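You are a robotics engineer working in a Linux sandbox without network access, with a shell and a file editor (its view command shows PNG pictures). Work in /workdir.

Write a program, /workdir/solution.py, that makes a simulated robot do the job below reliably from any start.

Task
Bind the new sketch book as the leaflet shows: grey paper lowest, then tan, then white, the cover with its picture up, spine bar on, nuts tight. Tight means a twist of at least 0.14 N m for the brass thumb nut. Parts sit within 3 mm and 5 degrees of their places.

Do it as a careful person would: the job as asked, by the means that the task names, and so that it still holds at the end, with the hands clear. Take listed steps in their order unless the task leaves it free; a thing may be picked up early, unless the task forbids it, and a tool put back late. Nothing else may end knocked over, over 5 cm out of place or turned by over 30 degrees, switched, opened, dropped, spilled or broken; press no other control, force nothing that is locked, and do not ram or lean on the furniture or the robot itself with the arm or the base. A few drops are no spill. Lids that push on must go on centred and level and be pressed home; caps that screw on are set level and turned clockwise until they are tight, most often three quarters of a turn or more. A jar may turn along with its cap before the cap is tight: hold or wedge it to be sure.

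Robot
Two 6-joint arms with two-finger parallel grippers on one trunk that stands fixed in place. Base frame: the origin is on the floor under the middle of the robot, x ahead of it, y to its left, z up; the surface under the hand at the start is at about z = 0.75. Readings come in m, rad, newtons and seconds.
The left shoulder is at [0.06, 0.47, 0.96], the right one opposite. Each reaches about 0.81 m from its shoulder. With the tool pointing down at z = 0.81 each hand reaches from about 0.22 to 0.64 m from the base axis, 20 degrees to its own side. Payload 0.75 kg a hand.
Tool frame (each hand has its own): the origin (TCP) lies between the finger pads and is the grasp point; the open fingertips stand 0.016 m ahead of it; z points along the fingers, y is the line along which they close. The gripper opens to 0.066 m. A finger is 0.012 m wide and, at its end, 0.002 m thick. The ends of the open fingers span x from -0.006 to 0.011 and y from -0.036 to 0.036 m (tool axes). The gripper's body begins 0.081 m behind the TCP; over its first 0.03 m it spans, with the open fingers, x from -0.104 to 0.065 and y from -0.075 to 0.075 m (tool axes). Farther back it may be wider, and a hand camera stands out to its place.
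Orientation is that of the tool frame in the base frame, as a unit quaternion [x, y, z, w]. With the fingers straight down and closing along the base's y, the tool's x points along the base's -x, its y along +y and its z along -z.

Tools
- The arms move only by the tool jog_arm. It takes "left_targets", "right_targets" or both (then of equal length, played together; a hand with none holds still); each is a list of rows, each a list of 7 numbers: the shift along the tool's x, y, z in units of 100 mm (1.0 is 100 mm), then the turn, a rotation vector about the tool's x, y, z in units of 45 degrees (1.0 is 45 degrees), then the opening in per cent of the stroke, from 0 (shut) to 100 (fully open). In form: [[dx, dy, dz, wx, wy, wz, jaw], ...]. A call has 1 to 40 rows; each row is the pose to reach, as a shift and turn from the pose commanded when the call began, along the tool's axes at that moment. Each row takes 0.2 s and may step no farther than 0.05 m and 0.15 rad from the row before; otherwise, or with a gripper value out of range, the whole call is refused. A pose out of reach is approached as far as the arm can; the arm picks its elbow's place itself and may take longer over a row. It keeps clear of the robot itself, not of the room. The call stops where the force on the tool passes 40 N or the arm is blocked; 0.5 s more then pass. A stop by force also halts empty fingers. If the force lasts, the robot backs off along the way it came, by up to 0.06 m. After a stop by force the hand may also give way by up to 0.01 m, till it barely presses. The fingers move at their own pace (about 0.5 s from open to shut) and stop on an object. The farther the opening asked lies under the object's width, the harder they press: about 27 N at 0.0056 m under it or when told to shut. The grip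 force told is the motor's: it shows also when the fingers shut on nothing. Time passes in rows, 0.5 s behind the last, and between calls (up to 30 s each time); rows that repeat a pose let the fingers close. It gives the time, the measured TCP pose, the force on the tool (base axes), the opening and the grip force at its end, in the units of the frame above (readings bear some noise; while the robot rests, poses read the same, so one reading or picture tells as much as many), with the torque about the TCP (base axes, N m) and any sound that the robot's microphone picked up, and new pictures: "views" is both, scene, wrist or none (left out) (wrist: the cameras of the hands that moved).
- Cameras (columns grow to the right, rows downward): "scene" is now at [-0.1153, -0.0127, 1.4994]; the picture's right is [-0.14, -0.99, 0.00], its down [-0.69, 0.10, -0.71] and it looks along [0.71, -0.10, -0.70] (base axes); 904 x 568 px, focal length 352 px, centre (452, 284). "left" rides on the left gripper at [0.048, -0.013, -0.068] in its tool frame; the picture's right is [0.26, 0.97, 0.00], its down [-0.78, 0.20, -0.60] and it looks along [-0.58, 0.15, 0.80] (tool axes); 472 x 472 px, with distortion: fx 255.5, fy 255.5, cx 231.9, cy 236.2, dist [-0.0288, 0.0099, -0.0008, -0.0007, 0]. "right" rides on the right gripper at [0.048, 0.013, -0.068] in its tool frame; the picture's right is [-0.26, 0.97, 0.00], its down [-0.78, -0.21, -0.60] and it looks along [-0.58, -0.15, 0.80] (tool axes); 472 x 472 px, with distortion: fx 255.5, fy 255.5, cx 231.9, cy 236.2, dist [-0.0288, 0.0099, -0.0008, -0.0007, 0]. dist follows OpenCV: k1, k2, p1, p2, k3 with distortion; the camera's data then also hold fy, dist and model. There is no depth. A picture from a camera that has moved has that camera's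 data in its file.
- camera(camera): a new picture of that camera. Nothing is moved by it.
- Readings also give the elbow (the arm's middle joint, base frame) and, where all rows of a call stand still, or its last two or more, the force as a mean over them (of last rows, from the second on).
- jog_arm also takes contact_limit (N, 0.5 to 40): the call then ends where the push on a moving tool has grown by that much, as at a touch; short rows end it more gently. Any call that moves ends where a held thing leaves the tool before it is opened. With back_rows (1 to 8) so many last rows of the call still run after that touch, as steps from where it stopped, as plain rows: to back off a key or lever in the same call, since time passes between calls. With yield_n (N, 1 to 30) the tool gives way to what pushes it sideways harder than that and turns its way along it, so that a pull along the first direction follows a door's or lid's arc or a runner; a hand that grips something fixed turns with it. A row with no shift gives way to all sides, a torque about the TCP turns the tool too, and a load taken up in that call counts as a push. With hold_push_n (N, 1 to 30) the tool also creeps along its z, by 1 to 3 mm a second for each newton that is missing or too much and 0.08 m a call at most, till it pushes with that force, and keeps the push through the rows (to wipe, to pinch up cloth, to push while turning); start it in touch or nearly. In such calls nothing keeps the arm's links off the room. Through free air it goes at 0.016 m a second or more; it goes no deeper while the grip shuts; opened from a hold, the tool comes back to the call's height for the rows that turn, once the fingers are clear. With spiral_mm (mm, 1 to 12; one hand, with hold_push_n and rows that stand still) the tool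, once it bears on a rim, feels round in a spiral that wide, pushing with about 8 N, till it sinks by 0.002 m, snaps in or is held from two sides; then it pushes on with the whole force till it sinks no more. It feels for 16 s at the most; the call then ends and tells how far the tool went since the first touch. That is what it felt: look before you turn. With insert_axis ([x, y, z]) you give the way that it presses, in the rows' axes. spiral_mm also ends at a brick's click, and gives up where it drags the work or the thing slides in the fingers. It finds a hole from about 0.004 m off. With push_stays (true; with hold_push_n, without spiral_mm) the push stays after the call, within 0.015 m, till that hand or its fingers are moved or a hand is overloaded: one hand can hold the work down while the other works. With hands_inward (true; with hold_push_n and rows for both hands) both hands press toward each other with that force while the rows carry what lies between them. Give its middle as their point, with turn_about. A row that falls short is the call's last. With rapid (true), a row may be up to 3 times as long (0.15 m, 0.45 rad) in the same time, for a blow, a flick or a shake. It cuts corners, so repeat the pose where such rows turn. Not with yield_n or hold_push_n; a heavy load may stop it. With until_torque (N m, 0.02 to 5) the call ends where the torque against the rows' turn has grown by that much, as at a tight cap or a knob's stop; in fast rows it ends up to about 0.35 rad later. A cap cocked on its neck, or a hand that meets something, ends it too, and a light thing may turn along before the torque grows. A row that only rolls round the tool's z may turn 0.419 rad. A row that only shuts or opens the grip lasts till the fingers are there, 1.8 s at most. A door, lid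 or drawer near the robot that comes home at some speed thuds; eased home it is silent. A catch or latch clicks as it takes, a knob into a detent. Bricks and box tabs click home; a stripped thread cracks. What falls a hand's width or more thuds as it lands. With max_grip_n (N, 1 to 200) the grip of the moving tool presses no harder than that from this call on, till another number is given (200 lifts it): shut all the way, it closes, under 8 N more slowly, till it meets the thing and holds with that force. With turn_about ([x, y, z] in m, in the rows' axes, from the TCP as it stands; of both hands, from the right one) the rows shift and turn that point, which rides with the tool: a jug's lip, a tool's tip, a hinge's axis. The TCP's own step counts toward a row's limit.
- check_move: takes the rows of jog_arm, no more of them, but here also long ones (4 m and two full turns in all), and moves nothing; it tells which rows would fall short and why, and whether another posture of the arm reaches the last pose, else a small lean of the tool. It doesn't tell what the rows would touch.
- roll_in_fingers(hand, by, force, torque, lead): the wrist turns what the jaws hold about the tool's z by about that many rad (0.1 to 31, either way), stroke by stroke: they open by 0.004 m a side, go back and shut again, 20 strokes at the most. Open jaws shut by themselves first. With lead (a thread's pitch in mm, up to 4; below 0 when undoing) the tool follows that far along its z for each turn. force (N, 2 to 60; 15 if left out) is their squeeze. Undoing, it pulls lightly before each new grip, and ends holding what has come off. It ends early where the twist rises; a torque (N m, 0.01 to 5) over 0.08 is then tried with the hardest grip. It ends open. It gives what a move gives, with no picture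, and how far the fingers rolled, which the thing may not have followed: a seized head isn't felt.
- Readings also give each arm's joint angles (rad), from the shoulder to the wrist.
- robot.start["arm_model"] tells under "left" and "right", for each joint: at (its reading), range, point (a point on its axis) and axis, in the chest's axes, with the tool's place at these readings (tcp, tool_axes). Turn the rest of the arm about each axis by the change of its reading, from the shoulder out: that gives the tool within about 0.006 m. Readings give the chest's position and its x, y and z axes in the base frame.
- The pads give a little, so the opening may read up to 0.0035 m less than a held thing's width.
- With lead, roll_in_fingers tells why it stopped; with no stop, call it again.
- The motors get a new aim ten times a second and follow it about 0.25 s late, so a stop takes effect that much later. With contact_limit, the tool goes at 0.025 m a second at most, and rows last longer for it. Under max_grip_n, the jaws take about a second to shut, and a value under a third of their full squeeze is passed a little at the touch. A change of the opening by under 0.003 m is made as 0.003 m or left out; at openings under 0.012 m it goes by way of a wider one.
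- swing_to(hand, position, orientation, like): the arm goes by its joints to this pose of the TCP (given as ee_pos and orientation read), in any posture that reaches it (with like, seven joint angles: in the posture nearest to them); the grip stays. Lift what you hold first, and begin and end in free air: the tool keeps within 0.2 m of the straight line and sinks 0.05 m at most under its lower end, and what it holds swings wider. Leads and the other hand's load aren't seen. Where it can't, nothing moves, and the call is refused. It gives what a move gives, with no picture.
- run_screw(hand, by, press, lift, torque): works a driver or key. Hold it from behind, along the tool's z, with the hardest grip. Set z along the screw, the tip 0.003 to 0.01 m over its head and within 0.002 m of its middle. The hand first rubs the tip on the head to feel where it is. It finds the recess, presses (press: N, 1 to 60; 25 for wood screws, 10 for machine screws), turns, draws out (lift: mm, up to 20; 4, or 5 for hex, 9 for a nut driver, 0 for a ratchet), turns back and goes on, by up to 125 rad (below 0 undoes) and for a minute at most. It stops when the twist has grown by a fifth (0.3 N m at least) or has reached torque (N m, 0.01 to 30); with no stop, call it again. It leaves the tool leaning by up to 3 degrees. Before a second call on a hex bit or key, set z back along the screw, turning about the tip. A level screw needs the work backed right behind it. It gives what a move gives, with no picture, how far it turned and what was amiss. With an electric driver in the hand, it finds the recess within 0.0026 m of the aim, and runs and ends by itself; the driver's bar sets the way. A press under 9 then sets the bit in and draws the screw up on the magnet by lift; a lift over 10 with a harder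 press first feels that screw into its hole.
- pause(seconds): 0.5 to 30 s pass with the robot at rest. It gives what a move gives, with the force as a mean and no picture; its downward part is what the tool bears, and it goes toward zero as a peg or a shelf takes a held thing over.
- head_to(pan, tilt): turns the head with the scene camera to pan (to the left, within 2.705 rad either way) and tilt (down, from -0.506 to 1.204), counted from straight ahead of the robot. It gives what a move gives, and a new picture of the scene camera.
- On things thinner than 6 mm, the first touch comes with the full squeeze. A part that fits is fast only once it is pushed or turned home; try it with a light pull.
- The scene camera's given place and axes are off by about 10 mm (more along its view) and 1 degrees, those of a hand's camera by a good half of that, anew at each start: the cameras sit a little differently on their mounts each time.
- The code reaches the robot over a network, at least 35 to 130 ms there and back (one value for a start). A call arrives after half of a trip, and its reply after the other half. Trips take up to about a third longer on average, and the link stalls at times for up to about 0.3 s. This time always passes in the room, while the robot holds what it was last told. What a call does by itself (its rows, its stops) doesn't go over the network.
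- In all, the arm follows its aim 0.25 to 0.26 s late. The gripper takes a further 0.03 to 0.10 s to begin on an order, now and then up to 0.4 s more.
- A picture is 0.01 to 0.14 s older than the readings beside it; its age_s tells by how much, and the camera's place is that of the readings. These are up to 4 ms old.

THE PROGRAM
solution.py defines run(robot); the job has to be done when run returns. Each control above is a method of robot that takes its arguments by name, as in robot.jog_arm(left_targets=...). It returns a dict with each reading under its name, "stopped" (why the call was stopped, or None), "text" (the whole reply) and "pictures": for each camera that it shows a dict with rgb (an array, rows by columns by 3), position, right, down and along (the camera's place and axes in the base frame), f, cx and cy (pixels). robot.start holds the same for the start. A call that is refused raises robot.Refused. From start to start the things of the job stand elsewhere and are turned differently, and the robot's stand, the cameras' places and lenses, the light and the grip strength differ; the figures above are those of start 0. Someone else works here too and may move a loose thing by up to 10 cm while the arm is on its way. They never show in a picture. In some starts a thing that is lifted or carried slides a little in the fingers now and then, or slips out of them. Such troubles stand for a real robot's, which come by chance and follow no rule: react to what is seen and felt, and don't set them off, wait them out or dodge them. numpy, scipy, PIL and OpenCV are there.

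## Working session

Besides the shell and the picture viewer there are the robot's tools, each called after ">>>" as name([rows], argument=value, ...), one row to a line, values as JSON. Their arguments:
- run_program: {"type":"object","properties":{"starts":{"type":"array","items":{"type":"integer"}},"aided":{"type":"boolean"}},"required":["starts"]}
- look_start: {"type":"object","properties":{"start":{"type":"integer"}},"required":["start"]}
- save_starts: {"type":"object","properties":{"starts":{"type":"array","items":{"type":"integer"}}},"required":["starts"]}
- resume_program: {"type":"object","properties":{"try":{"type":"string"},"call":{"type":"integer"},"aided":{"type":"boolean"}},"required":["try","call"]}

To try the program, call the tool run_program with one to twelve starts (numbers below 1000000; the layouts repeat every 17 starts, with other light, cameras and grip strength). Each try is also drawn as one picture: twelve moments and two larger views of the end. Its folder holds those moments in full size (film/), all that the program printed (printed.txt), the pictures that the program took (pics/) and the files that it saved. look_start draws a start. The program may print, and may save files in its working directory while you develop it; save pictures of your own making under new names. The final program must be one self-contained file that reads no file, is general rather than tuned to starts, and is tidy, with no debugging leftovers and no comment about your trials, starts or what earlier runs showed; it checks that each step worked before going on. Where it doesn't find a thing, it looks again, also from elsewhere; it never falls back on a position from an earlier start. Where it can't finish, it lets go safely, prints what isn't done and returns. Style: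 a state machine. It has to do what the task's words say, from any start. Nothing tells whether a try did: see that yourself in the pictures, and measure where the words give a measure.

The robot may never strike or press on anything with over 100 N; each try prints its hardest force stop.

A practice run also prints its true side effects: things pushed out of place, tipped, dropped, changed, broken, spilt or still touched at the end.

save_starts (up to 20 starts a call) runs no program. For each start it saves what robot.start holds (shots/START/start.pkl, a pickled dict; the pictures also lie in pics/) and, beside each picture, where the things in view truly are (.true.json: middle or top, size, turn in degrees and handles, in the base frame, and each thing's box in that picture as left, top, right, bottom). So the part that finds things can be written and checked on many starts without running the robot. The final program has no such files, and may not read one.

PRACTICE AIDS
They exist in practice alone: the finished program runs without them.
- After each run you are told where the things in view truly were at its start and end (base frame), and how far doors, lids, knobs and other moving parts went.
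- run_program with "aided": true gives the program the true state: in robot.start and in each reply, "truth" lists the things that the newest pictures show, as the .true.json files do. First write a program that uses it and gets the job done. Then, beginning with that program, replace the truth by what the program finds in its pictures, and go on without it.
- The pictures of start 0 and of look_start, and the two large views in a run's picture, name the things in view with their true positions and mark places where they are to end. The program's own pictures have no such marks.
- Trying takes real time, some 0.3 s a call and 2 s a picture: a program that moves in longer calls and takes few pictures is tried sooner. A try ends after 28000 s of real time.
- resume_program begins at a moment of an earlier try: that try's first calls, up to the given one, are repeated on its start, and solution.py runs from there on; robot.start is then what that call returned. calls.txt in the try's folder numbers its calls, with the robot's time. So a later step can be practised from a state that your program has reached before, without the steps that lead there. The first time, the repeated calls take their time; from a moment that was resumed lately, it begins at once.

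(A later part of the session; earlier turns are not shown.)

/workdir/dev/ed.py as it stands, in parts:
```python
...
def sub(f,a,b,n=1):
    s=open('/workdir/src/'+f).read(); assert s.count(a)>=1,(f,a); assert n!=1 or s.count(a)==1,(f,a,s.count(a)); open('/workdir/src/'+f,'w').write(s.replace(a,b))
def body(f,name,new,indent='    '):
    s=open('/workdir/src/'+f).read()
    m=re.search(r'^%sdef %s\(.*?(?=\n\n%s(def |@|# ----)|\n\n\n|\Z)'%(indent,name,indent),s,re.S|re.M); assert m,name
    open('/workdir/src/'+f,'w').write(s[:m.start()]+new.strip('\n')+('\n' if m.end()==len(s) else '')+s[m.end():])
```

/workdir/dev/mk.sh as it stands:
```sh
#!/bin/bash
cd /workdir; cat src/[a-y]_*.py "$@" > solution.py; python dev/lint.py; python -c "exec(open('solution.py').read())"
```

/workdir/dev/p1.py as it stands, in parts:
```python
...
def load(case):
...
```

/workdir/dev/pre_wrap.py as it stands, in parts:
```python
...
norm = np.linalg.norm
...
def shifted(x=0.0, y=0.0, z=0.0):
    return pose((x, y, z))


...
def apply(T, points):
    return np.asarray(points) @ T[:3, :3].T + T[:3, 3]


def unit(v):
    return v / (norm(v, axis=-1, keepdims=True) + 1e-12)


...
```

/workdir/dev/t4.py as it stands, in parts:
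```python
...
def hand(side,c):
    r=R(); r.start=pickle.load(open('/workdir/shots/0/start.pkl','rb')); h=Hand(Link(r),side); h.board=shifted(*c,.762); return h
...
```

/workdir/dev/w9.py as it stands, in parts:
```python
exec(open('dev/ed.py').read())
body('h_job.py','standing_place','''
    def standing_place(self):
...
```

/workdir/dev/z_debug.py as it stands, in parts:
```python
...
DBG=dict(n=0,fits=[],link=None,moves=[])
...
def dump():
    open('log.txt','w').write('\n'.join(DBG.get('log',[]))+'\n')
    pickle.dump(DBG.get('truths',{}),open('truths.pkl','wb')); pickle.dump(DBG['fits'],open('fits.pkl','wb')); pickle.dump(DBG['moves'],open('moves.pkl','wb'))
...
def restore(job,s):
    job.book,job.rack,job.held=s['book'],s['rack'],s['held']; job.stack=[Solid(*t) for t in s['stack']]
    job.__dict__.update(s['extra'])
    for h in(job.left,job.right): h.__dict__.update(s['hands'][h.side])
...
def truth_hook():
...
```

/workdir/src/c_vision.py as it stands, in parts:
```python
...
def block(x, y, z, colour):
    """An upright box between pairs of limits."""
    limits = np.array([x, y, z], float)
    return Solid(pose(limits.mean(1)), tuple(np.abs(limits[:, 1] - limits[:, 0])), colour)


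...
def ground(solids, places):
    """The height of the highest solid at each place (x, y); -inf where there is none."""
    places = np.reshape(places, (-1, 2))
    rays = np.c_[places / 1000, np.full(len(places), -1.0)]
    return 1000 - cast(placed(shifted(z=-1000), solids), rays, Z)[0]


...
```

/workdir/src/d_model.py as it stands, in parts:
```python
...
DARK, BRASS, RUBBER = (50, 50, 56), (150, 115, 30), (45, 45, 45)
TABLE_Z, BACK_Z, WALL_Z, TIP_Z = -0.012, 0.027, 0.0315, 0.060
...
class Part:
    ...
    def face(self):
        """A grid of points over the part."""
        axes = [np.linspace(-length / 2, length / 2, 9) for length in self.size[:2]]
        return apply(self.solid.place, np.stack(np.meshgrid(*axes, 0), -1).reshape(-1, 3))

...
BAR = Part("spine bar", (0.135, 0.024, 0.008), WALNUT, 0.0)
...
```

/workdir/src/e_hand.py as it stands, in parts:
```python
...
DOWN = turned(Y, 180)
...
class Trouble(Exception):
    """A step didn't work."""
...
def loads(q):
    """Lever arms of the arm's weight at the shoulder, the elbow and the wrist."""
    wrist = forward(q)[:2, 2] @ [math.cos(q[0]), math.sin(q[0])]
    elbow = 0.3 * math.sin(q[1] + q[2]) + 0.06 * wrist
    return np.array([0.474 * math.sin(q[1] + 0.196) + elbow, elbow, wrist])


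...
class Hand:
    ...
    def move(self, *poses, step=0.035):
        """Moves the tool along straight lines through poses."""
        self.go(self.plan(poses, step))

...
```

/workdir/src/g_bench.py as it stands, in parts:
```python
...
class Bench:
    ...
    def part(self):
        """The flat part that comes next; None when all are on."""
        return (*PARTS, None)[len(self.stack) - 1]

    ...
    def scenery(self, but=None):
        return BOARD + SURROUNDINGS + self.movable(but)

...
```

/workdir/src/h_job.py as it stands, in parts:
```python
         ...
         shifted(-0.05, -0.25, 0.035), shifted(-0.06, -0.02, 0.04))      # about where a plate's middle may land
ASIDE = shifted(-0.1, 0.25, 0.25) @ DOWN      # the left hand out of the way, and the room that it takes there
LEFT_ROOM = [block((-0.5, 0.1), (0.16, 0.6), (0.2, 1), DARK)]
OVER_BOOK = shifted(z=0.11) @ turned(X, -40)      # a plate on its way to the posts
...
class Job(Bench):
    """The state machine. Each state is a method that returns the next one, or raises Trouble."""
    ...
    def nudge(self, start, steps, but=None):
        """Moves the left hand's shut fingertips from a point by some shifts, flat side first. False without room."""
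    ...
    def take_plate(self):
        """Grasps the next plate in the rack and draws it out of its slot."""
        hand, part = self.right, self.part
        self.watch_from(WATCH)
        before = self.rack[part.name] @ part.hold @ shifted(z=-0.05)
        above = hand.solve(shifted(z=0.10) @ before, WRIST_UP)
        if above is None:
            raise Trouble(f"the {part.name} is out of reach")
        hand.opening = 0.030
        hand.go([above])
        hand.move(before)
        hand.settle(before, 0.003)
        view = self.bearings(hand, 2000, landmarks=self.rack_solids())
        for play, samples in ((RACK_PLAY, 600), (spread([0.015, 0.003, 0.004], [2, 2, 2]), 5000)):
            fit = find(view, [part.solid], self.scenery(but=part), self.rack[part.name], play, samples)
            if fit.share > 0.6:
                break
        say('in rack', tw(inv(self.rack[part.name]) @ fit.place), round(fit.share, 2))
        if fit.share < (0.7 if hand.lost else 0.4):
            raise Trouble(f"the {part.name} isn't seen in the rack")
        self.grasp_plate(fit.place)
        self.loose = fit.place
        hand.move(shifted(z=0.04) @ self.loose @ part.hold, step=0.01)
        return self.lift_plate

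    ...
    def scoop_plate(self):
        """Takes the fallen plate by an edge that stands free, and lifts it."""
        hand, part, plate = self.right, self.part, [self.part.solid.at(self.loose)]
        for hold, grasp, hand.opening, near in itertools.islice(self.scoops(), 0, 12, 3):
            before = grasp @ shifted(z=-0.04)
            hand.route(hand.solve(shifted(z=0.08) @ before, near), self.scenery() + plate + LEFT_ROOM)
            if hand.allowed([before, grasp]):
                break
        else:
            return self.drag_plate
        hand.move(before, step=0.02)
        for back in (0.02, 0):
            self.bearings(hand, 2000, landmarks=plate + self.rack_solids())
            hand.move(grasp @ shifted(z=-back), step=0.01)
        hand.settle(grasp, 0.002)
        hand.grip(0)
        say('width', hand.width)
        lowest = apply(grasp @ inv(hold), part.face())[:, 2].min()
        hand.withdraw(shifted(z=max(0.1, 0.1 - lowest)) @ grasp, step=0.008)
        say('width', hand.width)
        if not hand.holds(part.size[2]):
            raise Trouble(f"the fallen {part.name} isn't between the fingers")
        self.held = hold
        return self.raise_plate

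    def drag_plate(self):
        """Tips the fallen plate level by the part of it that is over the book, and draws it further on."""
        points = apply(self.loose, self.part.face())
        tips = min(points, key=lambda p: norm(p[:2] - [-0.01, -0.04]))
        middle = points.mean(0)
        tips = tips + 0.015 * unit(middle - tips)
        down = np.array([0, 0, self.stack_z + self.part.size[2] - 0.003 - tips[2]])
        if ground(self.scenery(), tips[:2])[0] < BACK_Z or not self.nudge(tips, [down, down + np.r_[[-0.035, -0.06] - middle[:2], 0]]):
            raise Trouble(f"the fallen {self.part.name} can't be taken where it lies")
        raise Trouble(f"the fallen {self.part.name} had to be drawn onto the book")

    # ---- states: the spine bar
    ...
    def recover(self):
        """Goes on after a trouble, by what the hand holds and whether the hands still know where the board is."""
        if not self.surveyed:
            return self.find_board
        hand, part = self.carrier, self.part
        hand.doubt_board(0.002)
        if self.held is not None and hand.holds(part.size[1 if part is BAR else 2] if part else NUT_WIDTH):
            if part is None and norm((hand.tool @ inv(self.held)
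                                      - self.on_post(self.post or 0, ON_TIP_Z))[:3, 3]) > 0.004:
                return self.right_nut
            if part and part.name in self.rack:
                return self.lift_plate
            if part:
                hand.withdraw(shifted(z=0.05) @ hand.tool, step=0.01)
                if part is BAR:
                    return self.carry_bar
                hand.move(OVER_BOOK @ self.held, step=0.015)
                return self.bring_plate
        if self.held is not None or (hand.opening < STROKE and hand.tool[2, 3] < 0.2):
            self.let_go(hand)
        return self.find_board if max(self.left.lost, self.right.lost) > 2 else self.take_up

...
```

```bash
cd /workdir && cat src/f_search.py src/a_geo.py
```

```text
# ------------------------------------------------------------------ searching

def brassiness(rgb):
    """About 0.25 for brass and under 0.1 for wood, whatever the brightness."""
    return (rgb[..., 1] - rgb[..., 2]) / (rgb.sum(-1) + 15)


def matt_colours(view, pixels):
    """Red, green and blue at a grid of pixels, with the lamp's white reflections on brass painted over."""
    rgb = view.rgb.astype(np.float32)
    brass = brassiness(rgb) > 0.15
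    brightest = cv2.blur(rgb, (5, 5)).max((0, 1))
    _, labels, boxes, _ = cv2.connectedComponentsWithStats(
        (rgb > brightest * [0.92, 0.85, 0.2]).all(2).astype(np.uint8))
    for k in np.flatnonzero((boxes[:, 4] > 20) & (boxes[:, 4] < 6000)):
        glare = labels == k
        if brass[cv2.dilate(glare.astype(np.uint8), np.ones((7, 7))) > glare].mean() > 0.15:
            rgb[glare] = BRASS
    return cv2.remap(cv2.GaussianBlur(rgb, (0, 0), 1), pixels.astype(np.float32), None, cv2.INTER_LINEAR)


class Plan:
    """The work area as a picture shows it, redrawn from above at some height over whatever lies there."""
    CELL = 0.003
    PLACES = np.stack(np.meshgrid(np.arange(-0.21, 0.30, CELL), np.arange(-0.15, 0.52, CELL), indexing="ij"), -1)

    def __init__(self, view, scenery, height):
        z = np.maximum(ground([solid for solid in scenery if solid is not LEAFLET], self.PLACES), TABLE_Z)
        self.points = np.dstack([self.PLACES, z.reshape(self.PLACES.shape[:2]) + height])
        seen = apply(inv(view.pose), self.points)
        pixels = view.project(seen)
        self.shown = view.shows(pixels) & (seen[..., 2] > 0.02)
        depth, behind, _ = cast(placed(inv(view.pose), scenery), seen[self.shown], Z)
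        rgb = matt_colours(view, pixels)
        wood = rgb[self.shown][(behind == WOOD).all(1)]
        self.shown[self.shown] = depth > 1
        self.rgb = rgb * (WOOD / np.median(wood, 0) if len(wood) > 100 else 1)

    def tint(self, weights, low, high):
        """From 0 to 1 as a mix of red, green and blue grows from low to high, whatever the brightness."""
        return np.clip((self.rgb @ weights / (self.rgb.sum(2) + 15) - low) / (high - low), 0, 1) * self.shown

    def match(self, likeness, length, width, degrees=0):
        """How well a patch of this size, with nothing alike around it, fits at each cell."""
        reach = np.arange(-30, 31) * self.CELL
        local = np.stack(np.meshgrid(reach, reach, indexing="ij"), -1) @ turned(Z, degrees)[:2, :2]
        beyond = (np.abs(local) - [length / 2, width / 2]).max(2)
        inside, around = beyond < 0, (beyond > 0.006) & (beyond < 0.015)
        return cv2.filter2D(likeness, -1, inside / inside.sum() - around / around.sum(), borderType=cv2.BORDER_CONSTANT)


def spot_nuts(view, scenery):
    """Where a picture shows brass things of a nut's size."""
    plan = Plan(view, scenery, 0.007)
    brass = plan.tint([0, 1, -1], 0.11, 0.19)
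    count, labels = cv2.connectedComponents((plan.match(brass, 0.016, 0.016) > 0.55).astype(np.uint8))
    spots = [plan.points[labels == k].mean(0) for k in range(1, count)]
    return [np.average(plan.points, (0, 1),
                       (brass * (norm(plan.PLACES - p[:2], axis=2) < 0.018))[..., None].repeat(3, 2))
            for p in spots]


def spot_bar(view, scenery):
    """The bar's pose as a picture shows it, or None."""
    plan = Plan(view, scenery, 0.008)
    on_jig = np.abs(plan.points[..., 2] - 0.0375) < 0.0125
    walnut = plan.tint([1, -1, 0], 0.055, 0.09) * (plan.rgb.sum(2) < 0.8 * sum(WOOD)) * ~on_jig
    ways = range(-90, 90, 6)
    scores = np.array([plan.match(walnut, *BAR.size[:2], degrees) for degrees in ways])
    way, *cell = np.unravel_index(scores.argmax(), scores.shape)
    if scores.max() < 0.4:
        return None
    guess = shifted(*plan.PLACES[tuple(cell)]) @ turned(Z, ways[way])
    under = ground(scenery, apply(guess, np.outer(np.linspace(-0.06, 0.06, 25), X))[:, :2]).max()
    fit = find(view, [BAR.solid], scenery, shifted(z=under) @ guess, spread([0.008, 0.005, 0.002], [1, 2, 3]), 2000)
    return fit.place if fit.share > 0.5 else None


def spot_plate(views, scenery, part, guess):
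    """A fallen plate's pose, with z out of its upper face, if two pictures agree on it. `guess` is for its middle."""
    blank, found = Solid(np.eye(4), part.size, part.colour), []
    for (view, other), way in itertools.product(itertools.permutations(views), range(0, 180, 45)):
        sigma = adjoint(turned(Z, -way)) @ spread([0.03, 0.035, 0.012], [10, 12, 15])
        fit = find(view, [blank], scenery, guess @ turned(Z, way), sigma, 20000)
        check = find(other, [blank], scenery, fit.place, spread(0.002, 1), 300)
        apart = [norm((fit.place - solid.place)[:3, 3]) for solid in scenery]
        if norm((fit.place - check.place)[:3, 3]) < 0.006 and min(apart) > 0.012:
            found.append((min(fit.merit, check.merit), max(fit, check, key=lambda fit: fit.count).place))
    merit, middle = max(found, key=lambda pair: pair[0], default=(0, None))
    say('fallen', sorted(round(m, 2) for m, _ in found))
    if merit < 0.7:
        return None
    ends = [middle @ turned(Z, degrees) @ inv(part.solid.place) for degrees in (0, 180)]
    return max(ends, key=lambda T: sum(find(view, [part.solid], scenery, T, spread(0.001, 0.5), 0).count
                                       for view in views))


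def find_nut(view, scenery, guess, doubt=0.002, degrees=0, samples=0):
    """Fits a nut that may have shifted and turned on what it lies on."""
    sigma = adjoint(pose(R=guess[:3, :3].T)) @ spread([doubt, doubt, 0.0007], [0, 0, degrees])
    return find(view, NUT, scenery, guess, sigma, samples, 3)


def shows_hole(view, T):
    """Whether the underside of a nut at T is dark in its middle."""
    a = np.arange(0, 2 * math.pi, 0.5)
    middle, ring = (view.colours(view.project(apply(inv(view.pose) @ T,
                                                    np.c_[r * np.cos(a), r * np.sin(a), 0 * a - 0.006])))
                    for r in (0.001, 0.005))
    return np.median(middle[:, 0]) < 0.6 * np.percentile(ring[:, 0], 30)


def resting_nut(sights, scenery):
    """A nut's pose from two sights of it, each a picture and a spot; None where they disagree."""
    eyes = np.array([view.pose[:3, 3] for view, _ in sights])
    rays = unit(np.array([spot for _, spot in sights]) - eyes)
    nearest = eyes + np.linalg.lstsq((rays * [[1], [-1]]).T, eyes[1] - eyes[0], rcond=None)[0][:, None] * rays
    middle = nearest.mean(0)
    floors = ground(scenery, middle[:2] + 0.004 * np.array([[0, 0], [1, 0], [-1, 0], [0, 1], [0, -1]]))
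    floor = floors[np.abs(middle[2] - 0.008 - floors).argmin()]
    if norm(nearest[0] - nearest[1]) > 0.005 or abs(middle[2] - 0.008 - floor) > 0.012:
        return None
    options = []
    for tilt, height in NUT_RESTS.items():
        starts = eyes + rays * (floor + height - eyes[:, 2:]) / rays[:, 2:]
        for way in range(0, 360, 30) if tilt % 180 else [0]:
            fits = [find_nut(view, scenery, shifted(*p) @ turned(Z, way) @ turned(Y, tilt),
                             0.002, 10 * bool(tilt % 180))
                    for (view, _), p in zip(sights, starts)]
            merit = np.mean([fit.merit for fit in fits]) + 0.03 * (tilt == 0)
            if tilt == 180:
                merit += 0.8 * np.mean([shows_hole(view, fit.place) for (view, _), fit in zip(sights, fits)]) - 0.3
            options.append((merit, pose(np.mean([fit.place[:3, 3] for fit in fits], 0),
                                        upright(sum(fit.place[:3, :3] for fit in fits)))))
    merit, T = max(options, key=lambda option: option[0])
    say('rest', {t: round(max(m for m, U in options if abs(lean(U) - t) < 3), 2) for t in NUT_RESTS}, (T[:3, 3] * 1000).round(1), T[:3, 2].round(2), 'tri', (middle * 1000).round(1))
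    return T if merit > 0.45 else None


def read_rack(view, scenery):
    """Which plate stands in which slot, by the colours of their near edges: name -> pose. None if that isn't plain."""
    colours = []
    for y in SLOTS_Y:
        fit, part = max(((find(view, [part.solid], scenery, part.in_rack(y), RACK_PLAY, 300), part) for part in PLATES),
                        key=lambda pair: pair[0].merit)
        edge = np.linspace([-part.size[0] / 2, -0.16, part.size[2] / 2],
                           [-part.size[0] / 2, -0.04, part.size[2] / 2], 30)
        pixels = view.project(apply(inv(view.pose) @ fit.place, edge))
        if fit.share < 0.3 or view.shows(pixels).sum() < 5:
            return None
        colours.append(np.median(view.colours(pixels)[view.shows(pixels)], 0))
        say('slot', part.name, round(fit.share, 2), colours[-1].round(), view.shows(pixels).sum())
    brightness, _, yellow = np.array(colours).T
    tan = np.argmax(yellow / (brightness + 30))
    cover, grey, white = (slot for slot in np.argsort(brightness) if slot != tan)
    if brightness[white] < 1.15 * brightness[grey] or brightness[grey] < 1.3 * brightness[cover]:
        return None
    return {part.name: part.in_rack(SLOTS_Y[slot]) for part, slot in zip(PLATES, (grey, tan, white, cover))}


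def shows_colour(view, scenery, colour, rather_than):
    """Whether the top of the book is more like one colour than like another, next to the posts."""
    plan = Plan(view, scenery, 0.001)
    beside = plan.shown & (np.abs(plan.PLACES - [0, POST_Y - 0.02]) < [0.05, 0.012]).all(2)
    if not beside.any():
        return False
    seen = np.median(plan.rgb[beside], 0)
    say('colour', seen.round(), [round(norm(OPPONENT @ np.log(seen / c)), 2) for c in (colour, rather_than)])
    return norm(OPPONENT @ np.log(seen / colour)) < norm(OPPONENT @ np.log(seen / rather_than))


def shows_picture(view, cover):
    """Whether the cover at a pose has its light picture on the side that is seen."""
    grid = np.stack(np.meshgrid(np.linspace(-0.025, 0.025, 7),
                                np.linspace(-0.004, 0.004, 3), [0.003]), -1).reshape(-1, 3)
    picture, margin = (np.median(view.colours(view.project(apply(inv(view.pose) @ cover @ shifted(y=y), grid)))[:, 0])
                       for y in (-0.06, -0.025))
    say('picture', picture, margin)
    return picture > 1.5 * margin


def shows_brass(view, T):
    """Whether a picture has the colour of brass where a nut at T would be."""
    a = np.arange(0, 2 * math.pi, 0.3)
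    top = apply(inv(view.pose) @ T, np.c_[0.007 * np.cos(a), 0.007 * np.sin(a), 0 * a + 0.006])
    return np.median(brassiness(matt_colours(view, view.project(top[None])))) > 0.12


def nut_on_post(view, scenery, guess, doubt, least):
    """The pose of an upright nut near a guess; None if less than a share of it shows there."""
    fit = find(view, NUT, scenery, guess, spread([doubt, doubt, 0.002], 0), 600, 3)
    say('  post', tw(inv(guess) @ fit.place), round(fit.share, 2), shows_brass(view, fit.place))
    near = norm((fit.place - guess)[:2, 3]) < 0.006
    return fit.place if fit.share > least and near and shows_brass(view, fit.place) else None


"""Binds the sketch book.

The right hand takes the three papers and the cover from the rack and threads them onto the posts, while the left
hand's camera watches. The left hand then puts the spine bar on, and fetches and screws down the three thumb nuts.
All places are measured in the hands' pictures, from the board that the jig stands on.
"""
import functools
import itertools
import math
from collections import Counter
from dataclasses import dataclass, field

import cv2
import numpy as np
from scipy.spatial import ConvexHull
from scipy.spatial.transform import Rotation

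# ---------------------------------------------------------------- geometry
# Poses are 4 x 4 matrices. A twist is [shift, rotation vector].

X, Y, Z = np.eye(3)
DEG = math.pi / 180
inv = np.linalg.inv
norm = np.linalg.norm


def pose(p=(0, 0, 0), R=np.eye(3)):
    T = np.eye(4)
    T[:3, :3], T[:3, 3] = R, p
    return T


def rot(v):
    return Rotation.from_rotvec(np.array(v, float)).as_matrix()


def rotvec(R):
    return Rotation.from_matrix(R[:3, :3]).as_rotvec()


def turned(axis, degrees):
    return pose(R=rot(np.asarray(axis) * degrees * DEG))


def shifted(x=0.0, y=0.0, z=0.0):
    return pose((x, y, z))


def from_twist(v):
    return pose(v[:3], rot(v[3:]))


def to_twist(T):
    return np.r_[T[:3, 3], rotvec(T)]


def apply(T, points):
    return np.asarray(points) @ T[:3, :3].T + T[:3, 3]


def unit(v):
    return v / (norm(v, axis=-1, keepdims=True) + 1e-12)


def upright(R):
    """The rotation nearest to a matrix."""
    U, _, V = np.linalg.svd(R)
    return U @ V


def heading(T):
    """Degrees by which a pose is turned about the vertical."""
    return math.atan2(T[1, 0], T[0, 0]) / DEG


def lean(T):
    """Degrees between a pose's z and the vertical."""
    return math.acos(np.clip(T[2, 2], -1, 1)) / DEG


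def level(T, z=None):
    """A pose without its lean."""
    return shifted(T[0, 3], T[1, 3], T[2, 3] if z is None else z) @ turned(Z, heading(T))


def spread(shift, degrees):
    """Standard deviations of a twist, as the columns of a matrix."""
    sigma = np.r_[np.ones(3) * shift, np.ones(3) * degrees * DEG]
    return np.diag(sigma)[:, sigma > 0]


def adjoint(T):
    """Carries a twist from the frame T into the frame that T is given in."""
    A = np.zeros((6, 6))
    A[:3, :3] = A[3:, 3:] = T[:3, :3]
    A[:3, 3:] = np.cross(T[:3, 3], T[:3, :3].T).T
    return A
```

```bash
cd /workdir && for r in 072_start117 073_start122 074_start125 075_start82 076_start11; do echo $r; ls runs/$r | grep state; wc -l runs/$r/calls.txt; tail -n 14 runs/$r/calls.txt | cut -c1-70 | head -8; done; for k in 0 1 2 3 4 5 6 7 8 9 10 11; do echo 071_start$k $(grep "==" runs/071_start$k/log.txt | tail -1) $(ls runs/071_start$k | grep state | tail -2) $(cat runs/071_start$k/printed.txt | tail -1 | cut -c1-100); done
```

```text
072_start117
state021.pkl
65 runs/072_start117/calls.txt
52 82.5 s jog_arm
53 82.6 s camera
54 84.9 s jog_arm
55 85.0 s camera
56 86.8 s jog_arm
57 86.9 s camera
58 88.5 s jog_arm
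59 88.5 s camera
073_start122
state021.pkl
157 runs/073_start122/calls.txt
144 185.6 s jog_arm
145 185.7 s camera
146 188.1 s jog_arm
147 188.1 s camera
148 190.1 s jog_arm
149 190.1 s camera
150 191.9 s jog_arm
151 192.0 s camera
074_start125
state021.pkl
130 runs/074_start125/calls.txt
117 162.4 s jog_arm
118 162.5 s camera
119 164.9 s jog_arm
120 164.9 s camera
121 166.8 s jog_arm
122 166.8 s camera
123 168.6 s jog_arm
124 168.7 s camera
075_start82
state021.pkl
169 runs/075_start82/calls.txt
156 203.9 s jog_arm
157 203.9 s camera
158 206.2 s jog_arm
159 206.3 s camera
160 208.2 s jog_arm
161 208.2 s camera
162 210.1 s jog_arm
163 210.1 s camera
076_start11
state021.pkl
104 runs/076_start11/calls.txt
91 138.6 s jog_arm
92 138.6 s camera
93 141.0 s jog_arm
94 141.1 s camera
95 143.0 s jog_arm
96 143.1 s camera
97 144.9 s jog_arm
98 144.9 s camera
071_start0 [59 85s] == look_round state059.pkl state060.pkl tan paper [([0.428, -0.125, 0.797], 121.0, 180)]
071_start1 [36 56s] == look_round state036.pkl state037.pkl grey paper [([0.285, -0.24, 0.827], 160.0, 100)]
071_start2 [91 135s] == look_round state091.pkl state092.pkl white paper [([0.387, -0.079, 0.765], 100.0, 180)]
071_start3 [108 149s] == look_round state108.pkl state109.pkl front cover [([0.372, -0.057, 0.79], 123.0, 158)]
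071_start4 [117 156s] == look_round state117.pkl state118.pkl front cover [([0.373, -0.134, 0.788], 122.0, 160)]
071_start5 [56 80s] == look_round state056.pkl state057.pkl tan paper [([0.425, -0.003, 0.797], 83.0, 180)]
071_start6 [74 103s] == look_round state074.pkl state075.pkl tan paper [([0.522, -0.315, 0.826], -45.0, 75)]
071_start7 [36 54s] == look_round state036.pkl state037.pkl grey paper [([0.405, -0.042, 0.791], 111.0, 156)]
071_start8 [32 51s] == look_round state032.pkl state033.pkl grey paper [([0.446, -0.077, 0.793], -107.0, 5)]
071_start9 [127 162s] == look_round state127.pkl state128.pkl front cover [([0.367, -0.095, 0.806], 88.0, 180)]
071_start10 [121 148s] == look_round state121.pkl state122.pkl front cover [([0.381, -0.056, 0.806], 88.0, 180)]
071_start11 [34 53s] == look_round state034.pkl state035.pkl grey paper [([0.299, -0.071, 0.78], -103.0, 18)]
```

```bash
cd /workdir && cp -r src src_old11 && cat > /tmp/e.py <<'EOF'
exec(open('dev/ed.py').read())
sub('h_job.py','ASIDE = shifted(-0.1, 0.25, 0.25) @ DOWN ','ASIDE = shifted(-0.1, 0.38, 0.25) @ DOWN ')
sub('h_job.py','LEFT_ROOM = [block((-0.5, 0.1), (0.16, 0.6), (0.2, 1), DARK)]','LEFT_ROOM = [block((-0.5, 0.1), (0.27, 0.6), (0.2, 1), DARK)]')
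sub('h_job.py','''        if fit.share < (0.7 if hand.lost else 0.4):
            raise Trouble(f"the {part.name} isn't seen in the rack")
''','''        if fit.share < 0.7 and hand.lost:
            raise Trouble("the rack isn't where it was seen")
        if fit.share < 0.4:
            hand.move(shifted(z=0.10) @ before)
            return self.find_plate
''')
sub('h_job.py','''                if part is BAR:
                    return self.carry_bar
                hand.move(OVER_BOOK @ self.held, step=0.015)
                return self.bring_plate
''','''                return self.carry_bar if part is BAR else self.raise_plate
''')
body('h_job.py','drag_plate','''def drag_plate(self):
    """Tips the fallen plate level by the part of it that is over the book, and draws it further on."""
    points = apply(self.loose, self.part.face())
    middle, nearest = points.mean(0), min(points, key=lambda p: norm(p[:2] - [-0.01, -0.04]))
    tips = nearest + 0.015 * unit(middle - nearest)
    down = Z * (self.stack_z + self.part.size[2] - 0.003 - tips[2])
    along = np.r_[[-0.035, -0.06] - middle[:2], 0]
    if ground(self.scenery(), tips[:2])[0] >= BACK_Z and self.nudge(tips, [down, down + along]):
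        raise Trouble(f"the fallen {self.part.name} had to be drawn onto the book")
    raise Trouble(f"the fallen {self.part.name} can't be taken where it lies")
''',4)
EOF
cat dev/ed.py; python /tmp/e.py; grep -n "def drag_plate" -A12 src/h_job.py
cat > dev/embed2.py <<'EOF'
# embed2.py -> dev/st.py with all fallen-plate states, keyed by the robot's time
import sys,glob,base64,zlib,pickle,os
C={'072_start117':(21,55),'073_start122':(21,147),'074_start125':(21,120),'075_start82':(21,159),'076_start11':(21,94)}
for k in range(12):
    r='071_start%d'%k; n=int(sorted(glob.glob('/workdir/runs/%s/state*'%r))[-1][-7:-4]); C[r]=(n,n)
for a in sys.argv[1:]:
    r,n,c=a.split(':'); C[os.path.basename(sorted(glob.glob('/workdir/runs/%s*'%r))[0])+':'+n]=(int(n),int(c))
S={}
for r,(n,c) in C.items():
    r0=r.split(':')[0]
    t=[l.split() for l in open('/workdir/runs/%s/calls.txt'%r0)]; t=[float(l[1]) for l in t if l[0]==str(c)][0]
    st,name=pickle.load(open('/workdir/runs/%s/state%03d.pkl'%(r0,n),'rb')); S[r]=(t,c,st,name); print(r,c,t,name,end=' | ')
open('/workdir/dev/st.py','w').write("import base64,zlib\nSTATES=pickle.loads(zlib.decompress(base64.b64decode(%r)))\n"%base64.b64encode(zlib.compress(pickle.dumps(S))).decode())
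EOF
cat > dev/x18.py <<'EOF'
def run(robot):
    job=Job(robot); DBG['link']=job.link; truth_hook()
    def off(k):
        t,c,st,name=STATES[k]; q=job.right.angles
        return abs(t-robot.start['time_s'])+10*np.abs(st['hands']['right']['command']-q).max()+10*np.abs(st['hands']['left']['command']-job.left.angles).max()
    k=min(STATES,key=off); t,c,st,name=STATES[k]; print('case',k,round(off(k),2)); DBG['calls']=c
    restore(job,st); DBG['show']=(job.part.name[:4],); n=len(job.stack)
    global debug_stop
    debug_stop=lambda s: len(job.stack)>n or job.troubles>5
    first=[getattr(job,name)]; fb=job.find_board
    job.find_board=first[0]
    def once():
        job.find_board=fb; return first[0]()
    once.__name__=name; job.find_board=once
    try: job.run()
    finally: dump()
EOF
python dev/embed2.py; dev/mk.sh dev/z_debug.py dev/st.py dev/x18.py
```

```text
import re
def sub(f,a,b,n=1):
    s=open('/workdir/src/'+f).read(); assert s.count(a)>=1,(f,a); assert n!=1 or s.count(a)==1,(f,a,s.count(a)); open('/workdir/src/'+f,'w').write(s.replace(a,b))
def body(f,name,new,indent='    '):
    s=open('/workdir/src/'+f).read()
    m=re.search(r'^%sdef %s\(.*?(?=\n\n%s(def |@|# ----)|\n\n\n|\Z)'%(indent,name,indent),s,re.S|re.M); assert m,name
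    open('/workdir/src/'+f,'w').write(s[:m.start()]+new.strip('\n')+('\n' if m.end()==len(s) else '')+s[m.end():])
485:    def drag_plate(self):
486-        """Tips the fallen plate level by the part of it that is over the book, and draws it further on."""
487-        points = apply(self.loose, self.part.face())
488-        tips = min(points, key=lambda p: norm(p[:2] - [-0.01, -0.04]))
489-        middle = points.mean(0)
490-        tips = tips + 0.015 * unit(middle - tips)
491-        down = np.array([0, 0, self.stack_z + self.part.size[2] - 0.003 - tips[2]])
492-        if ground(self.scenery(), tips[:2])[0] < BACK_Z or not self.nudge(tips, [down, down + np.r_[[-0.035, -0.06] - middle[:2], 0]]):
493-            raise Trouble(f"the fallen {self.part.name} can't be taken where it lies")
494-        raise Trouble(f"the fallen {self.part.name} had to be drawn onto the book")
495-
496-    # ---- states: the spine bar
497-
072_start117 55 85.0 find_plate | 073_start122 147 188.1 find_plate | 074_start125 120 164.9 find_plate | 075_start82 159 206.3 find_plate | 076_start11 94 141.1 find_plate | 071_start0 60 89.6 find_plate | 071_start1 37 62.7 find_plate | 071_start2 92 141.9 find_plate | 071_start3 109 155.9 find_plate | 071_start4 118 162.9 find_plate | 071_start5 57 85.8 find_plate | 071_start6 75 108.4 find_plate | 071_start7 37 59.4 find_plate | 071_start8 33 54.9 find_plate | 071_start9 128 168.0 find_plate | 071_start10 122 153.9 find_plate | 071_start11 35 57.4 find_plate | Traceback (most recent call last):
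  File "/tmp/e.py", line 18, in <module>
    body('h_job.py','drag_plate','''def drag_plate(self):
    ~~~~^^^^^^^^^^^^^^^^^^^^^^^^^^^^^^^^^^^^^^^^^^^^^^^^^
        """Tips the fallen plate level by the part of it that is over the book, and draws it further on."""
        ^^^^^^^^^^^^^^^^^^^^^^^^^^^^^^^^^^^^^^^^^^^^^^^^^^^^^^^^^^^^^^^^^^^^^^^^^^^^^^^^^^^^^^^^^^^^^^^^^^^
    ...<7 lines>...
        raise Trouble(f"the fallen {self.part.name} can't be taken where it lies")
        ^^^^^^^^^^^^^^^^^^^^^^^^^^^^^^^^^^^^^^^^^^^^^^^^^^^^^^^^^^^^^^^^^^^^^^^^^^
    ''',4)
    ^^^^^^
  File "<string>", line 6, in body
AssertionError: drag_plate
```

```bash
cd /workdir && cat > /tmp/e.py <<'EOF'
exec(open('dev/ed.py').read())
body('h_job.py','drag_plate','''
    def drag_plate(self):
        """Tips the fallen plate level by the part of it that is over the book, and draws it further on."""
        points = apply(self.loose, self.part.face())
        middle, nearest = points.mean(0), min(points, key=lambda p: norm(p[:2] - [-0.01, -0.04]))
        tips = nearest + 0.015 * unit(middle - nearest)
        down = Z * (self.stack_z + self.part.size[2] - 0.003 - tips[2])
        along = np.r_[[-0.035, -0.06] - middle[:2], 0]
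        if ground(self.scenery(), tips[:2])[0] >= BACK_Z and self.nudge(tips, [down, down + along]):
            raise Trouble(f"the fallen {self.part.name} had to be drawn onto the book")
        raise Trouble(f"the fallen {self.part.name} can't be taken where it lies")
''')
EOF
python /tmp/e.py; sed -i 's/first=\[getattr(job,name)\]/name="take_up" if name=="find_plate" else name; first=[getattr(job,name)]/' dev/x18.py; grep -n "ASIDE =\|LEFT_ROOM =\|return self.find_plate\|raise_plate" src/h_job.py; dev/mk.sh dev/z_debug.py dev/st.py dev/x18.py
```

```text
14:ASIDE = shifted(-0.1, 0.38, 0.25) @ DOWN      # the left hand out of the way, and the room that it takes there
15:LEFT_ROOM = [block((-0.5, 0.1), (0.27, 0.6), (0.2, 1), DARK)]
231:            return self.find_plate
287:        return self.raise_plate
289:    def raise_plate(self):
483:        return self.raise_plate
912:                return self.carry_bar if part is BAR else self.raise_plate
```

>>> resume_program(try="075_start82", call=159, aided=true)

```text
start 82: the program ran to its end; ended at 309 s after 63 calls; force stops 0; side effects: none; picture: runs/078_start82/film.png
truly, at the start (base frame, m): back cover with posts middle [0.475, 0.055, 0.804], turned -90.0 degrees; grey paper block middle [0.465, -0.195, 0.86], turned 163.0 degrees; tan paper block middle [0.465, -0.285, 0.86], turned 136.0 degrees; white paper block middle [0.465, -0.15, 0.86], turned 146.0 degrees; front cover with daisies middle [0.465, -0.238, 0.863], turned 90.0 degrees; spine bar middle [0.465, 0.23, 0.776], turned -90.0 degrees; brass thumb nut middle [0.291, 0.304, 0.76], turned 79.0 degrees; brass thumb nut middle [0.576, 0.158, 0.769], turned 20.0 degrees; brass thumb nut middle [0.632, 0.303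, 0.769], turned -171.0 degrees; daisy card set middle [0.59, -0.657, 0.759], turned -93.0 degrees; binding drawing board middle [0.565, 0.02, 0.773], turned -90.0 degrees
truly, at the end (base frame, m): back cover with posts middle [0.474, 0.056, 0.804], turned -90.0 degrees; grey paper block middle [0.474, 0.057, 0.792], turned -90.0 degrees; tan paper block middle [0.476, 0.057, 0.797], turned -90.0 degrees; white paper block middle [0.473, 0.057, 0.802], turned -91.0 degrees; front cover with daisies middle [0.474, 0.055, 0.806], turned -90.0 degrees; spine bar middle [0.465, 0.23, 0.776], turned -90.0 degrees; brass thumb nut middle [0.291, 0.304, 0.76], turned 79.0 degrees; brass thumb nut middle [0.576, 0.158, 0.769], turned 20.0 degrees; brass thumb nut middle [0.632, 0.303, 0.769], turned -171.0 degrees; binding drawing board middle [0.565, 0.02, 0.773], turned -90.0 degrees; leaflet middle [0.722, 0.02, 0.895], turned -90.0 degrees
case 075_start82 0.39
```

```bash
cd /workdir && grep -v "^    fit" runs/078_start82/log.txt | cut -c1-220 | head -90
```

```text
[159 206s] == take_up
[159 206s] == check_part
[161 209s]      truth fron[0.416, -0.069, 0.804] y-112.0 t3
[161 209s] posts [-0.8 0.3 -0.0 | -0.0 -0.0 -0.1] 0.79
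[161 209s] seated [-0.0 1.5 -5.7 | -1.3 2.2 -0.4] 0.55
[161 209s] colour [242. 244. 229.] [np.float64(1.54), np.float64(0.21)]
[164 212s]      truth fron[0.416, -0.069, 0.804] y-112.0 t3
[164 212s]    not placed
[164 212s] posts [0.9 0.5 -0.0 | 0.0 0.0 -0.1] 0.77
[164 212s] seated [-0.1 1.7 -8.8 | -0.5 0.1 -0.0] 0.79
[164 212s] colour [226. 226. 210.] [np.float64(1.46), np.float64(0.15)]
[168 216s]      truth fron[0.416, -0.069, 0.804] y-112.0 t3
[168 216s] posts [-0.8 0.6 -0.0 | 0.0 0.0 -0.1] 0.75
[168 216s] seated [-0.0 -0.9 -5.8 | 0.0 1.0 -1.5] 0.65
[168 216s] colour [245. 247. 233.] [np.float64(1.55), np.float64(0.22)]
[168 216s] == find_plate
[169 221s] route [ 0.8  0.1  1.6 -0.   1.5  0.7] [ 0.9  0.3  1.3 -0.   1.6  0.8] [ 0.9  0.5  1.  -0.   1.7  0.9] room 40 scatter 0.00
[171 222s]      truth fron[0.416, -0.069, 0.804] y-112.0 t3
[171 222s] route [ 0.9  0.5  1.  -0.   1.7  0.9] [ 0.9  0.3  1.2 -0.   1.7  0.4] [ 0.9  0.2  1.3 -0.   1.6 -0. ] room 40 scatter 0.00
[173 225s]      truth fron[0.416, -0.069, 0.804] y-112.0 t3
[173 225s] fallen [np.float64(0.25), np.float64(0.28), np.float64(0.28), np.float64(0.55), np.float64(0.96), np.float64(0.96), np.float64(0.97), np.float64(0.97)]
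[173 225s] picture 170.23885 36.50556
[173 225s] lies [-58.6 -124.3 40.2 | 3.2 0.8 -21.5]
[173 225s] == scoop_plate
[173 225s] scoop 51 [ -28. -169.] -30 pitch 25 [ 0.9  0.6  2.4  0.2 -1.   1.5]
[173 225s] route [ 0.9  0.2  1.3 -0.   1.6 -0. ] [0.9 0.2 1.9 0.1 0.4 0.7] [ 1.   0.2  2.6  0.3 -0.7  1.4] room 40 scatter 0.00
[177 237s]      truth fron[0.416, -0.069, 0.804] y-112.0 t3
[179 238s]      truth fron[0.416, -0.069, 0.804] y-112.0 t3
[181 241s] width 0.0115
[182 245s] width 0.0019
[182 245s] == raise_plate
[182 245s] route [ 0.9  0.1  2.4  0.4 -0.5  1.3] [ 0.8  0.2  2.1  0.6 -0.1  0.7] [0.8 0.2 1.8 1.  0.2 0. ] room 40 scatter 0.04
[185 255s] == bring_plate
[186 255s]      truth fron[0.476, -0.005, 0.923] y-91.0 t40
[186 255s] book [-2.1 -0.6 -0.0 | 0.0 0.0 -0.7] 0.52
[187 255s]      truth fron[0.476, -0.005, 0.923] y-91.0 t40
[187 255s] in hand [3.3 0.4 -1.0 | -0.3 -0.1 -0.8] 0.78 [ -29.3 -169.9    1.7]
[187 255s] == regrip_plate
[188 260s] route [0.8 0.2 1.8 0.9 0.2 0.1] [ 0.7 -0.1  1.9 -0.   0.4  0.2] [ 0.9  0.   1.9 -0.   0.7 -0. ] room 25 scatter 0.26
[191 271s] standing [-2.8 -0.3 -2.7 | 0.1 -0.5 -0.8] [ 0.85  0.07  1.97 -0.04  0.61 -0.03] [-1.6, -0.7, 11.8]
[195 277s] width 0.0019 32.3 [1.6 -0.5 0.6 | -0.1 0.4 -0.3]
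[196 279s] == raise_plate
[196 279s] route [ 0.9 -0.   2.4 -0.  -0.3 -0. ] [ 1.   0.2  2.   0.5 -0.5  0.1] [ 1.1  0.5  1.8  1.1 -0.7  0.1] room 31 scatter 0.06
[199 289s] == bring_plate
[200 289s]      truth fron[0.475, -0.007, 0.925] y-90.0 t40
[200 289s] book [-2.4 -1.1 -0.0 | -0.0 0.0 -0.9] 0.55
[201 289s]      truth fron[0.475, -0.007, 0.925] y-90.0 t40
[201 289s] in hand [-0.8 -1.1 -2.6 | -0.4 -0.5 0.1] 0.73 [ -31.  -123.2    3. ]
[202 293s] == thread_part
[203 293s] tilt -10 0
[204 293s]      truth fron[0.473, 0.028, 0.872] y-91.0 t15
[204 293s] holes [[0.0, -30.7, 27.8], [0.0, -30.8, 27.2], [0.0, -30.9, 26.6]] aim 5.0 aside [0. 0. 0.] [-2.8, -7.3, 3.1]
[206 295s]      truth fron[0.475, 0.058, 0.841] y-91.0 t10
[206 295s] holes [[1.9, 0.3, 3.3], [1.9, 0.1, 2.9], [1.8, -0.1, 2.4]] aim 4.0 aside [0. 0. 0.] [-3.5, -6.2, 3.7]
[208 296s]      truth fron[0.474, 0.059, 0.842] y-91.0 t10
[208 296s] holes [[0.6, 1.5, 4.2], [0.6, 1.5, 4.1], [0.6, 1.6, 4.1]] aim 3.0 aside [0. 0. 0.] [0.9, 1.8, 1.8]
[210 297s]      truth fron[0.473, 0.058, 0.842] y-91.0 t10
[210 297s] holes [[0.3, 0.3, 3.7], [0.3, 0.5, 3.8], [0.3, 0.6, 4.0]] aim 3.0 aside [0. 0. 0.] [3.9, 7.8, -6.1]
[212 298s]      truth fron[0.473, 0.057, 0.838] y-91.0 t10
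[212 298s] holes [[0.2, -0.4, 0.3], [0.2, -0.3, 0.4], [0.2, -0.3, 0.4]] aim -1.0 aside [0. 0. 0.] [-3.1, -6.4, 3.7]
[214 299s]      truth fron[0.472, 0.057, 0.834] y-91.0 t9
[214 299s] holes [[-0.3, -0.0, -3.3], [-0.3, -0.2, -3.2], [-0.3, -0.4, -3.1]] aim -4.6 aside [0. 0. 0.] [-2.1, -6.4, 3.8]
[216 300s]      truth fron[0.473, 0.057, 0.832] y-91.0 t9
[216 300s] holes [[0.4, -0.2, -4.4], [0.4, -0.3, -4.7], [0.4, -0.5, -5.1]] aim -8.0 aside [0. 0. 0.] [-5.5, -8.8, 6.0]
[218 302s]      truth fron[0.474, 0.057, 0.828] y-91.0 t11
[218 302s] holes [[0.6, -0.7, -10.9], [0.6, -0.6, -10.8], [0.6, -0.5, -10.7]] aim -8.0 aside [0. 0. 0.] [-2.9, -6.6, 3.4]
[218 302s] == release_plate
[221 308s] == check_part
[222 308s]      truth fron[0.474, 0.055, 0.806] y-90.0 t0
[222 308s] posts [-1.3 0.3 -0.0 | -0.0 0.0 -0.5] 0.61
[222 308s] seated [-0.9 -1.8 -0.2 | 0.2 -0.0 0.3] 0.91
[222 308s] colour [57. 59. 61.] [np.float64(0.17), np.float64(1.19)]
[222 308s] picture 165.98001 44.171036
```

View /workdir/runs/078_start82/film.png

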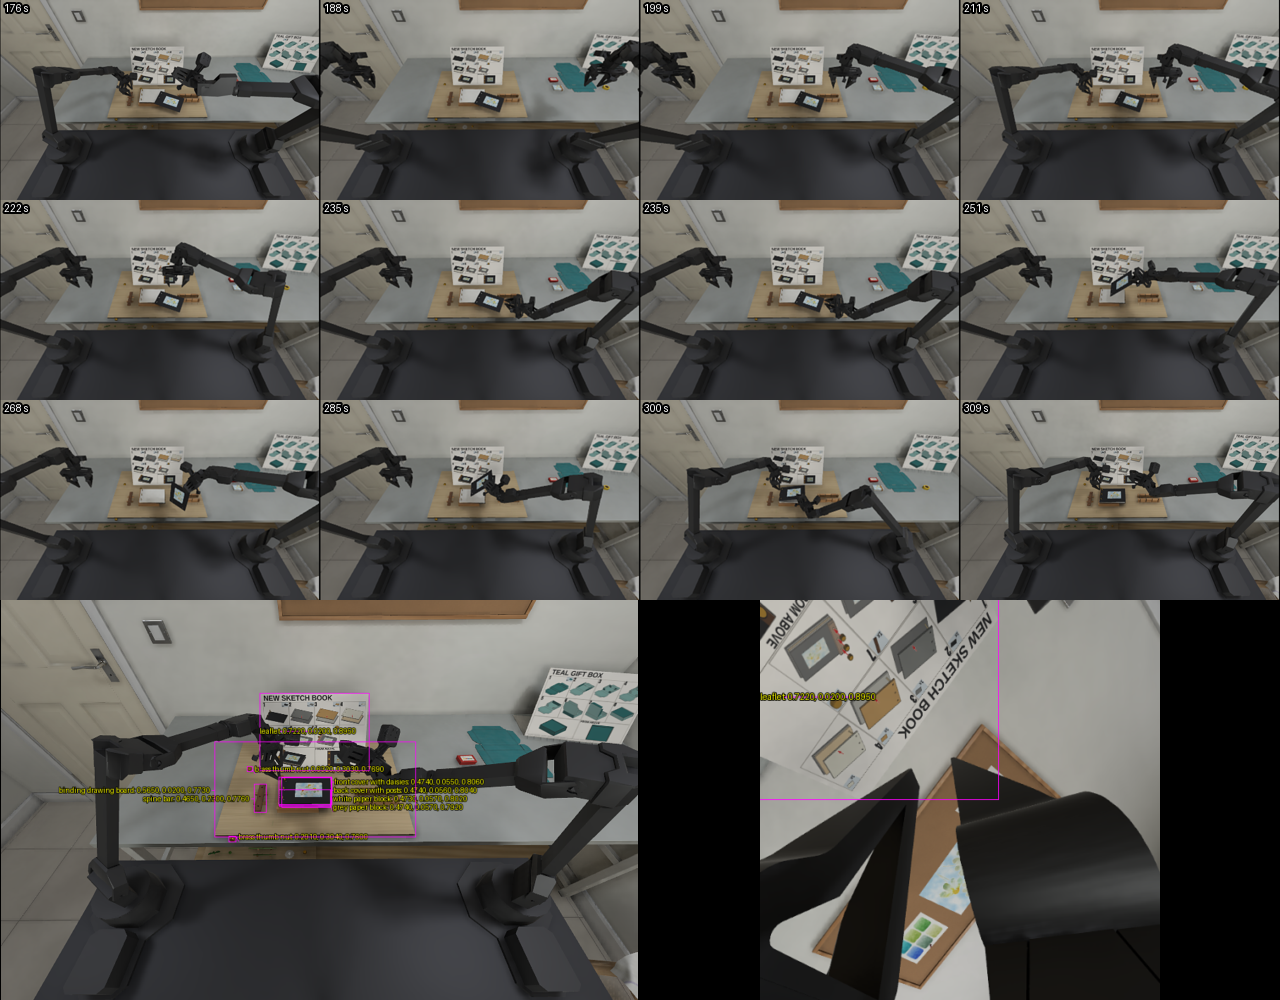

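>>> resume_program(try="072_start117", call=55, aided=true)

```text
start 117: the program ran to its end; ended at 213 s after 73 calls; force stops 0; side effects: none; picture: runs/079_start117/film.png
truly, at the start (base frame, m): back cover with posts middle [0.425, -0.095, 0.804], turned -90.0 degrees; grey paper block middle [0.415, -0.345, 0.86], turned 161.0 degrees; tan paper block middle [0.415, -0.435, 0.86], turned 139.0 degrees; white paper block middle [0.415, -0.3, 0.86], turned 147.0 degrees; front cover with daisies middle [0.415, -0.388, 0.863], turned 90.0 degrees; spine bar middle [0.415, 0.08, 0.776], turned -90.0 degrees; brass thumb nut middle [0.399, 0.193, 0.769], turned -132.0 degrees; brass thumb nut middle [0.548, 0.192, 0.769], turned -8.0 degrees; brass thumb nut middle [0.271, 0.026, 0.769], turned 164.0 degrees; binding drawing board middle [0.515, -0.13, 0.773], turned -90.0 degrees; leaflet middle [0.672, -0.13, 0.895], turned -90.0 degrees
truly, at the end (base frame, m): back cover with posts middle [0.426, -0.097, 0.804], turned -90.0 degrees; grey paper block middle [0.425, -0.094, 0.792], turned -90.0 degrees; tan paper block middle [0.415, -0.435, 0.86], turned -170.0 degrees; white paper block middle [0.415, -0.303, 0.861], turned -90.0 degrees; front cover with daisies middle [0.415, -0.388, 0.863], turned 90.0 degrees; spine bar middle [0.415, 0.08, 0.776], turned -90.0 degrees; brass thumb nut middle [0.399, 0.193, 0.769], turned -132.0 degrees; brass thumb nut middle [0.548, 0.192, 0.769], turned -8.0 degrees; brass thumb nut middle [0.271, 0.026, 0.769], turned 164.0 degrees; binding drawing board middle [0.515, -0.13, 0.773], turned -90.0 degrees; leaflet middle [0.672, -0.13, 0.895], turned -90.0 degrees
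case 072_start117 0.29
wipe_plate: the grey paper had to be wiped into its place
```

>>> resume_program(try="073_start122", call=147, aided=true)

```text
start 122: the program ran to its end; ended at 288 s after 73 calls; force stops 0; side effects: none; picture: runs/080_start122/film.png
truly, at the start (base frame, m): back cover with posts middle [0.475, 0.055, 0.804], turned -90.0 degrees; grey paper block middle [0.465, -0.195, 0.86], turned 164.0 degrees; tan paper block middle [0.465, -0.285, 0.86], turned 144.0 degrees; white paper block middle [0.465, -0.15, 0.86], turned 151.0 degrees; front cover with daisies middle [0.465, -0.238, 0.863], turned 90.0 degrees; spine bar middle [0.465, 0.23, 0.776], turned -90.0 degrees; brass thumb nut middle [0.35, 0.334, 0.769], turned -21.0 degrees; brass thumb nut middle [0.342, 0.218, 0.769], turned -161.0 degrees; brass thumb nut middle [0.311, 0.311, 0.769], turned -99.0 degrees; binding drawing board middle [0.565, 0.02, 0.773], turned -90.0 degrees; leaflet middle [0.722, 0.02, 0.895], turned -90.0 degrees
truly, at the end (base frame, m): back cover with posts middle [0.476, 0.056, 0.804], turned -89.0 degrees; grey paper block middle [0.476, 0.057, 0.792], turned -89.0 degrees; tan paper block middle [0.478, 0.058, 0.797], turned -88.0 degrees; white paper block middle [0.478, 0.058, 0.802], turned -88.0 degrees; front cover with daisies middle [0.476, 0.055, 0.806], turned -89.0 degrees; spine bar middle [0.466, 0.231, 0.776], turned -90.0 degrees; brass thumb nut middle [0.351, 0.335, 0.769], turned -21.0 degrees; brass thumb nut middle [0.343, 0.219, 0.769], turned -161.0 degrees; brass thumb nut middle [0.312, 0.312, 0.769], turned -99.0 degrees; binding drawing board middle [0.566, 0.021, 0.773], turned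 -90.0 degrees; leaflet middle [0.723, 0.021, 0.895], turned -90.0 degrees
case 073_start122 0.45
```

>>> resume_program(try="074_start125", call=120, aided=true)

```text
start 125: the program ran to its end; ended at 273 s after 66 calls; force stops 0; side effects: none; picture: runs/081_start125/film.png
truly, at the start (base frame, m): back cover with posts middle [0.425, -0.095, 0.804], turned -90.0 degrees; grey paper block middle [0.415, -0.345, 0.86], turned 167.0 degrees; tan paper block middle [0.415, -0.435, 0.86], turned 143.0 degrees; white paper block middle [0.415, -0.3, 0.86], turned 152.0 degrees; front cover with daisies middle [0.415, -0.388, 0.863], turned 90.0 degrees; spine bar middle [0.415, 0.08, 0.776], turned -90.0 degrees; brass thumb nut middle [0.299, 0.025, 0.769], turned -146.0 degrees; brass thumb nut middle [0.373, 0.123, 0.769], turned 121.0 degrees; brass thumb nut middle [0.422, 0.293, 0.756], turned 125.0 degrees; binding drawing board middle [0.515, -0.13, 0.773], turned -90.0 degrees; leaflet middle [0.672, -0.13, 0.895], turned -90.0 degrees
truly, at the end (base frame, m): back cover with posts middle [0.425, -0.094, 0.804], turned -90.0 degrees; grey paper block middle [0.424, -0.093, 0.792], turned -90.0 degrees; tan paper block middle [0.423, -0.092, 0.797], turned -91.0 degrees; white paper block middle [0.422, -0.092, 0.802], turned -91.0 degrees; front cover with daisies middle [0.415, -0.39, 0.862], turned 171.0 degrees; spine bar middle [0.415, 0.08, 0.776], turned -90.0 degrees; brass thumb nut middle [0.299, 0.025, 0.769], turned -146.0 degrees; brass thumb nut middle [0.373, 0.123, 0.769], turned 121.0 degrees; brass thumb nut middle [0.422, 0.293, 0.756], turned 125.0 degrees; binding drawing board middle [0.515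, -0.13, 0.773], turned -90.0 degrees; leaflet middle [0.672, -0.13, 0.895], turned -90.0 degrees
case 074_start125 0.36
```

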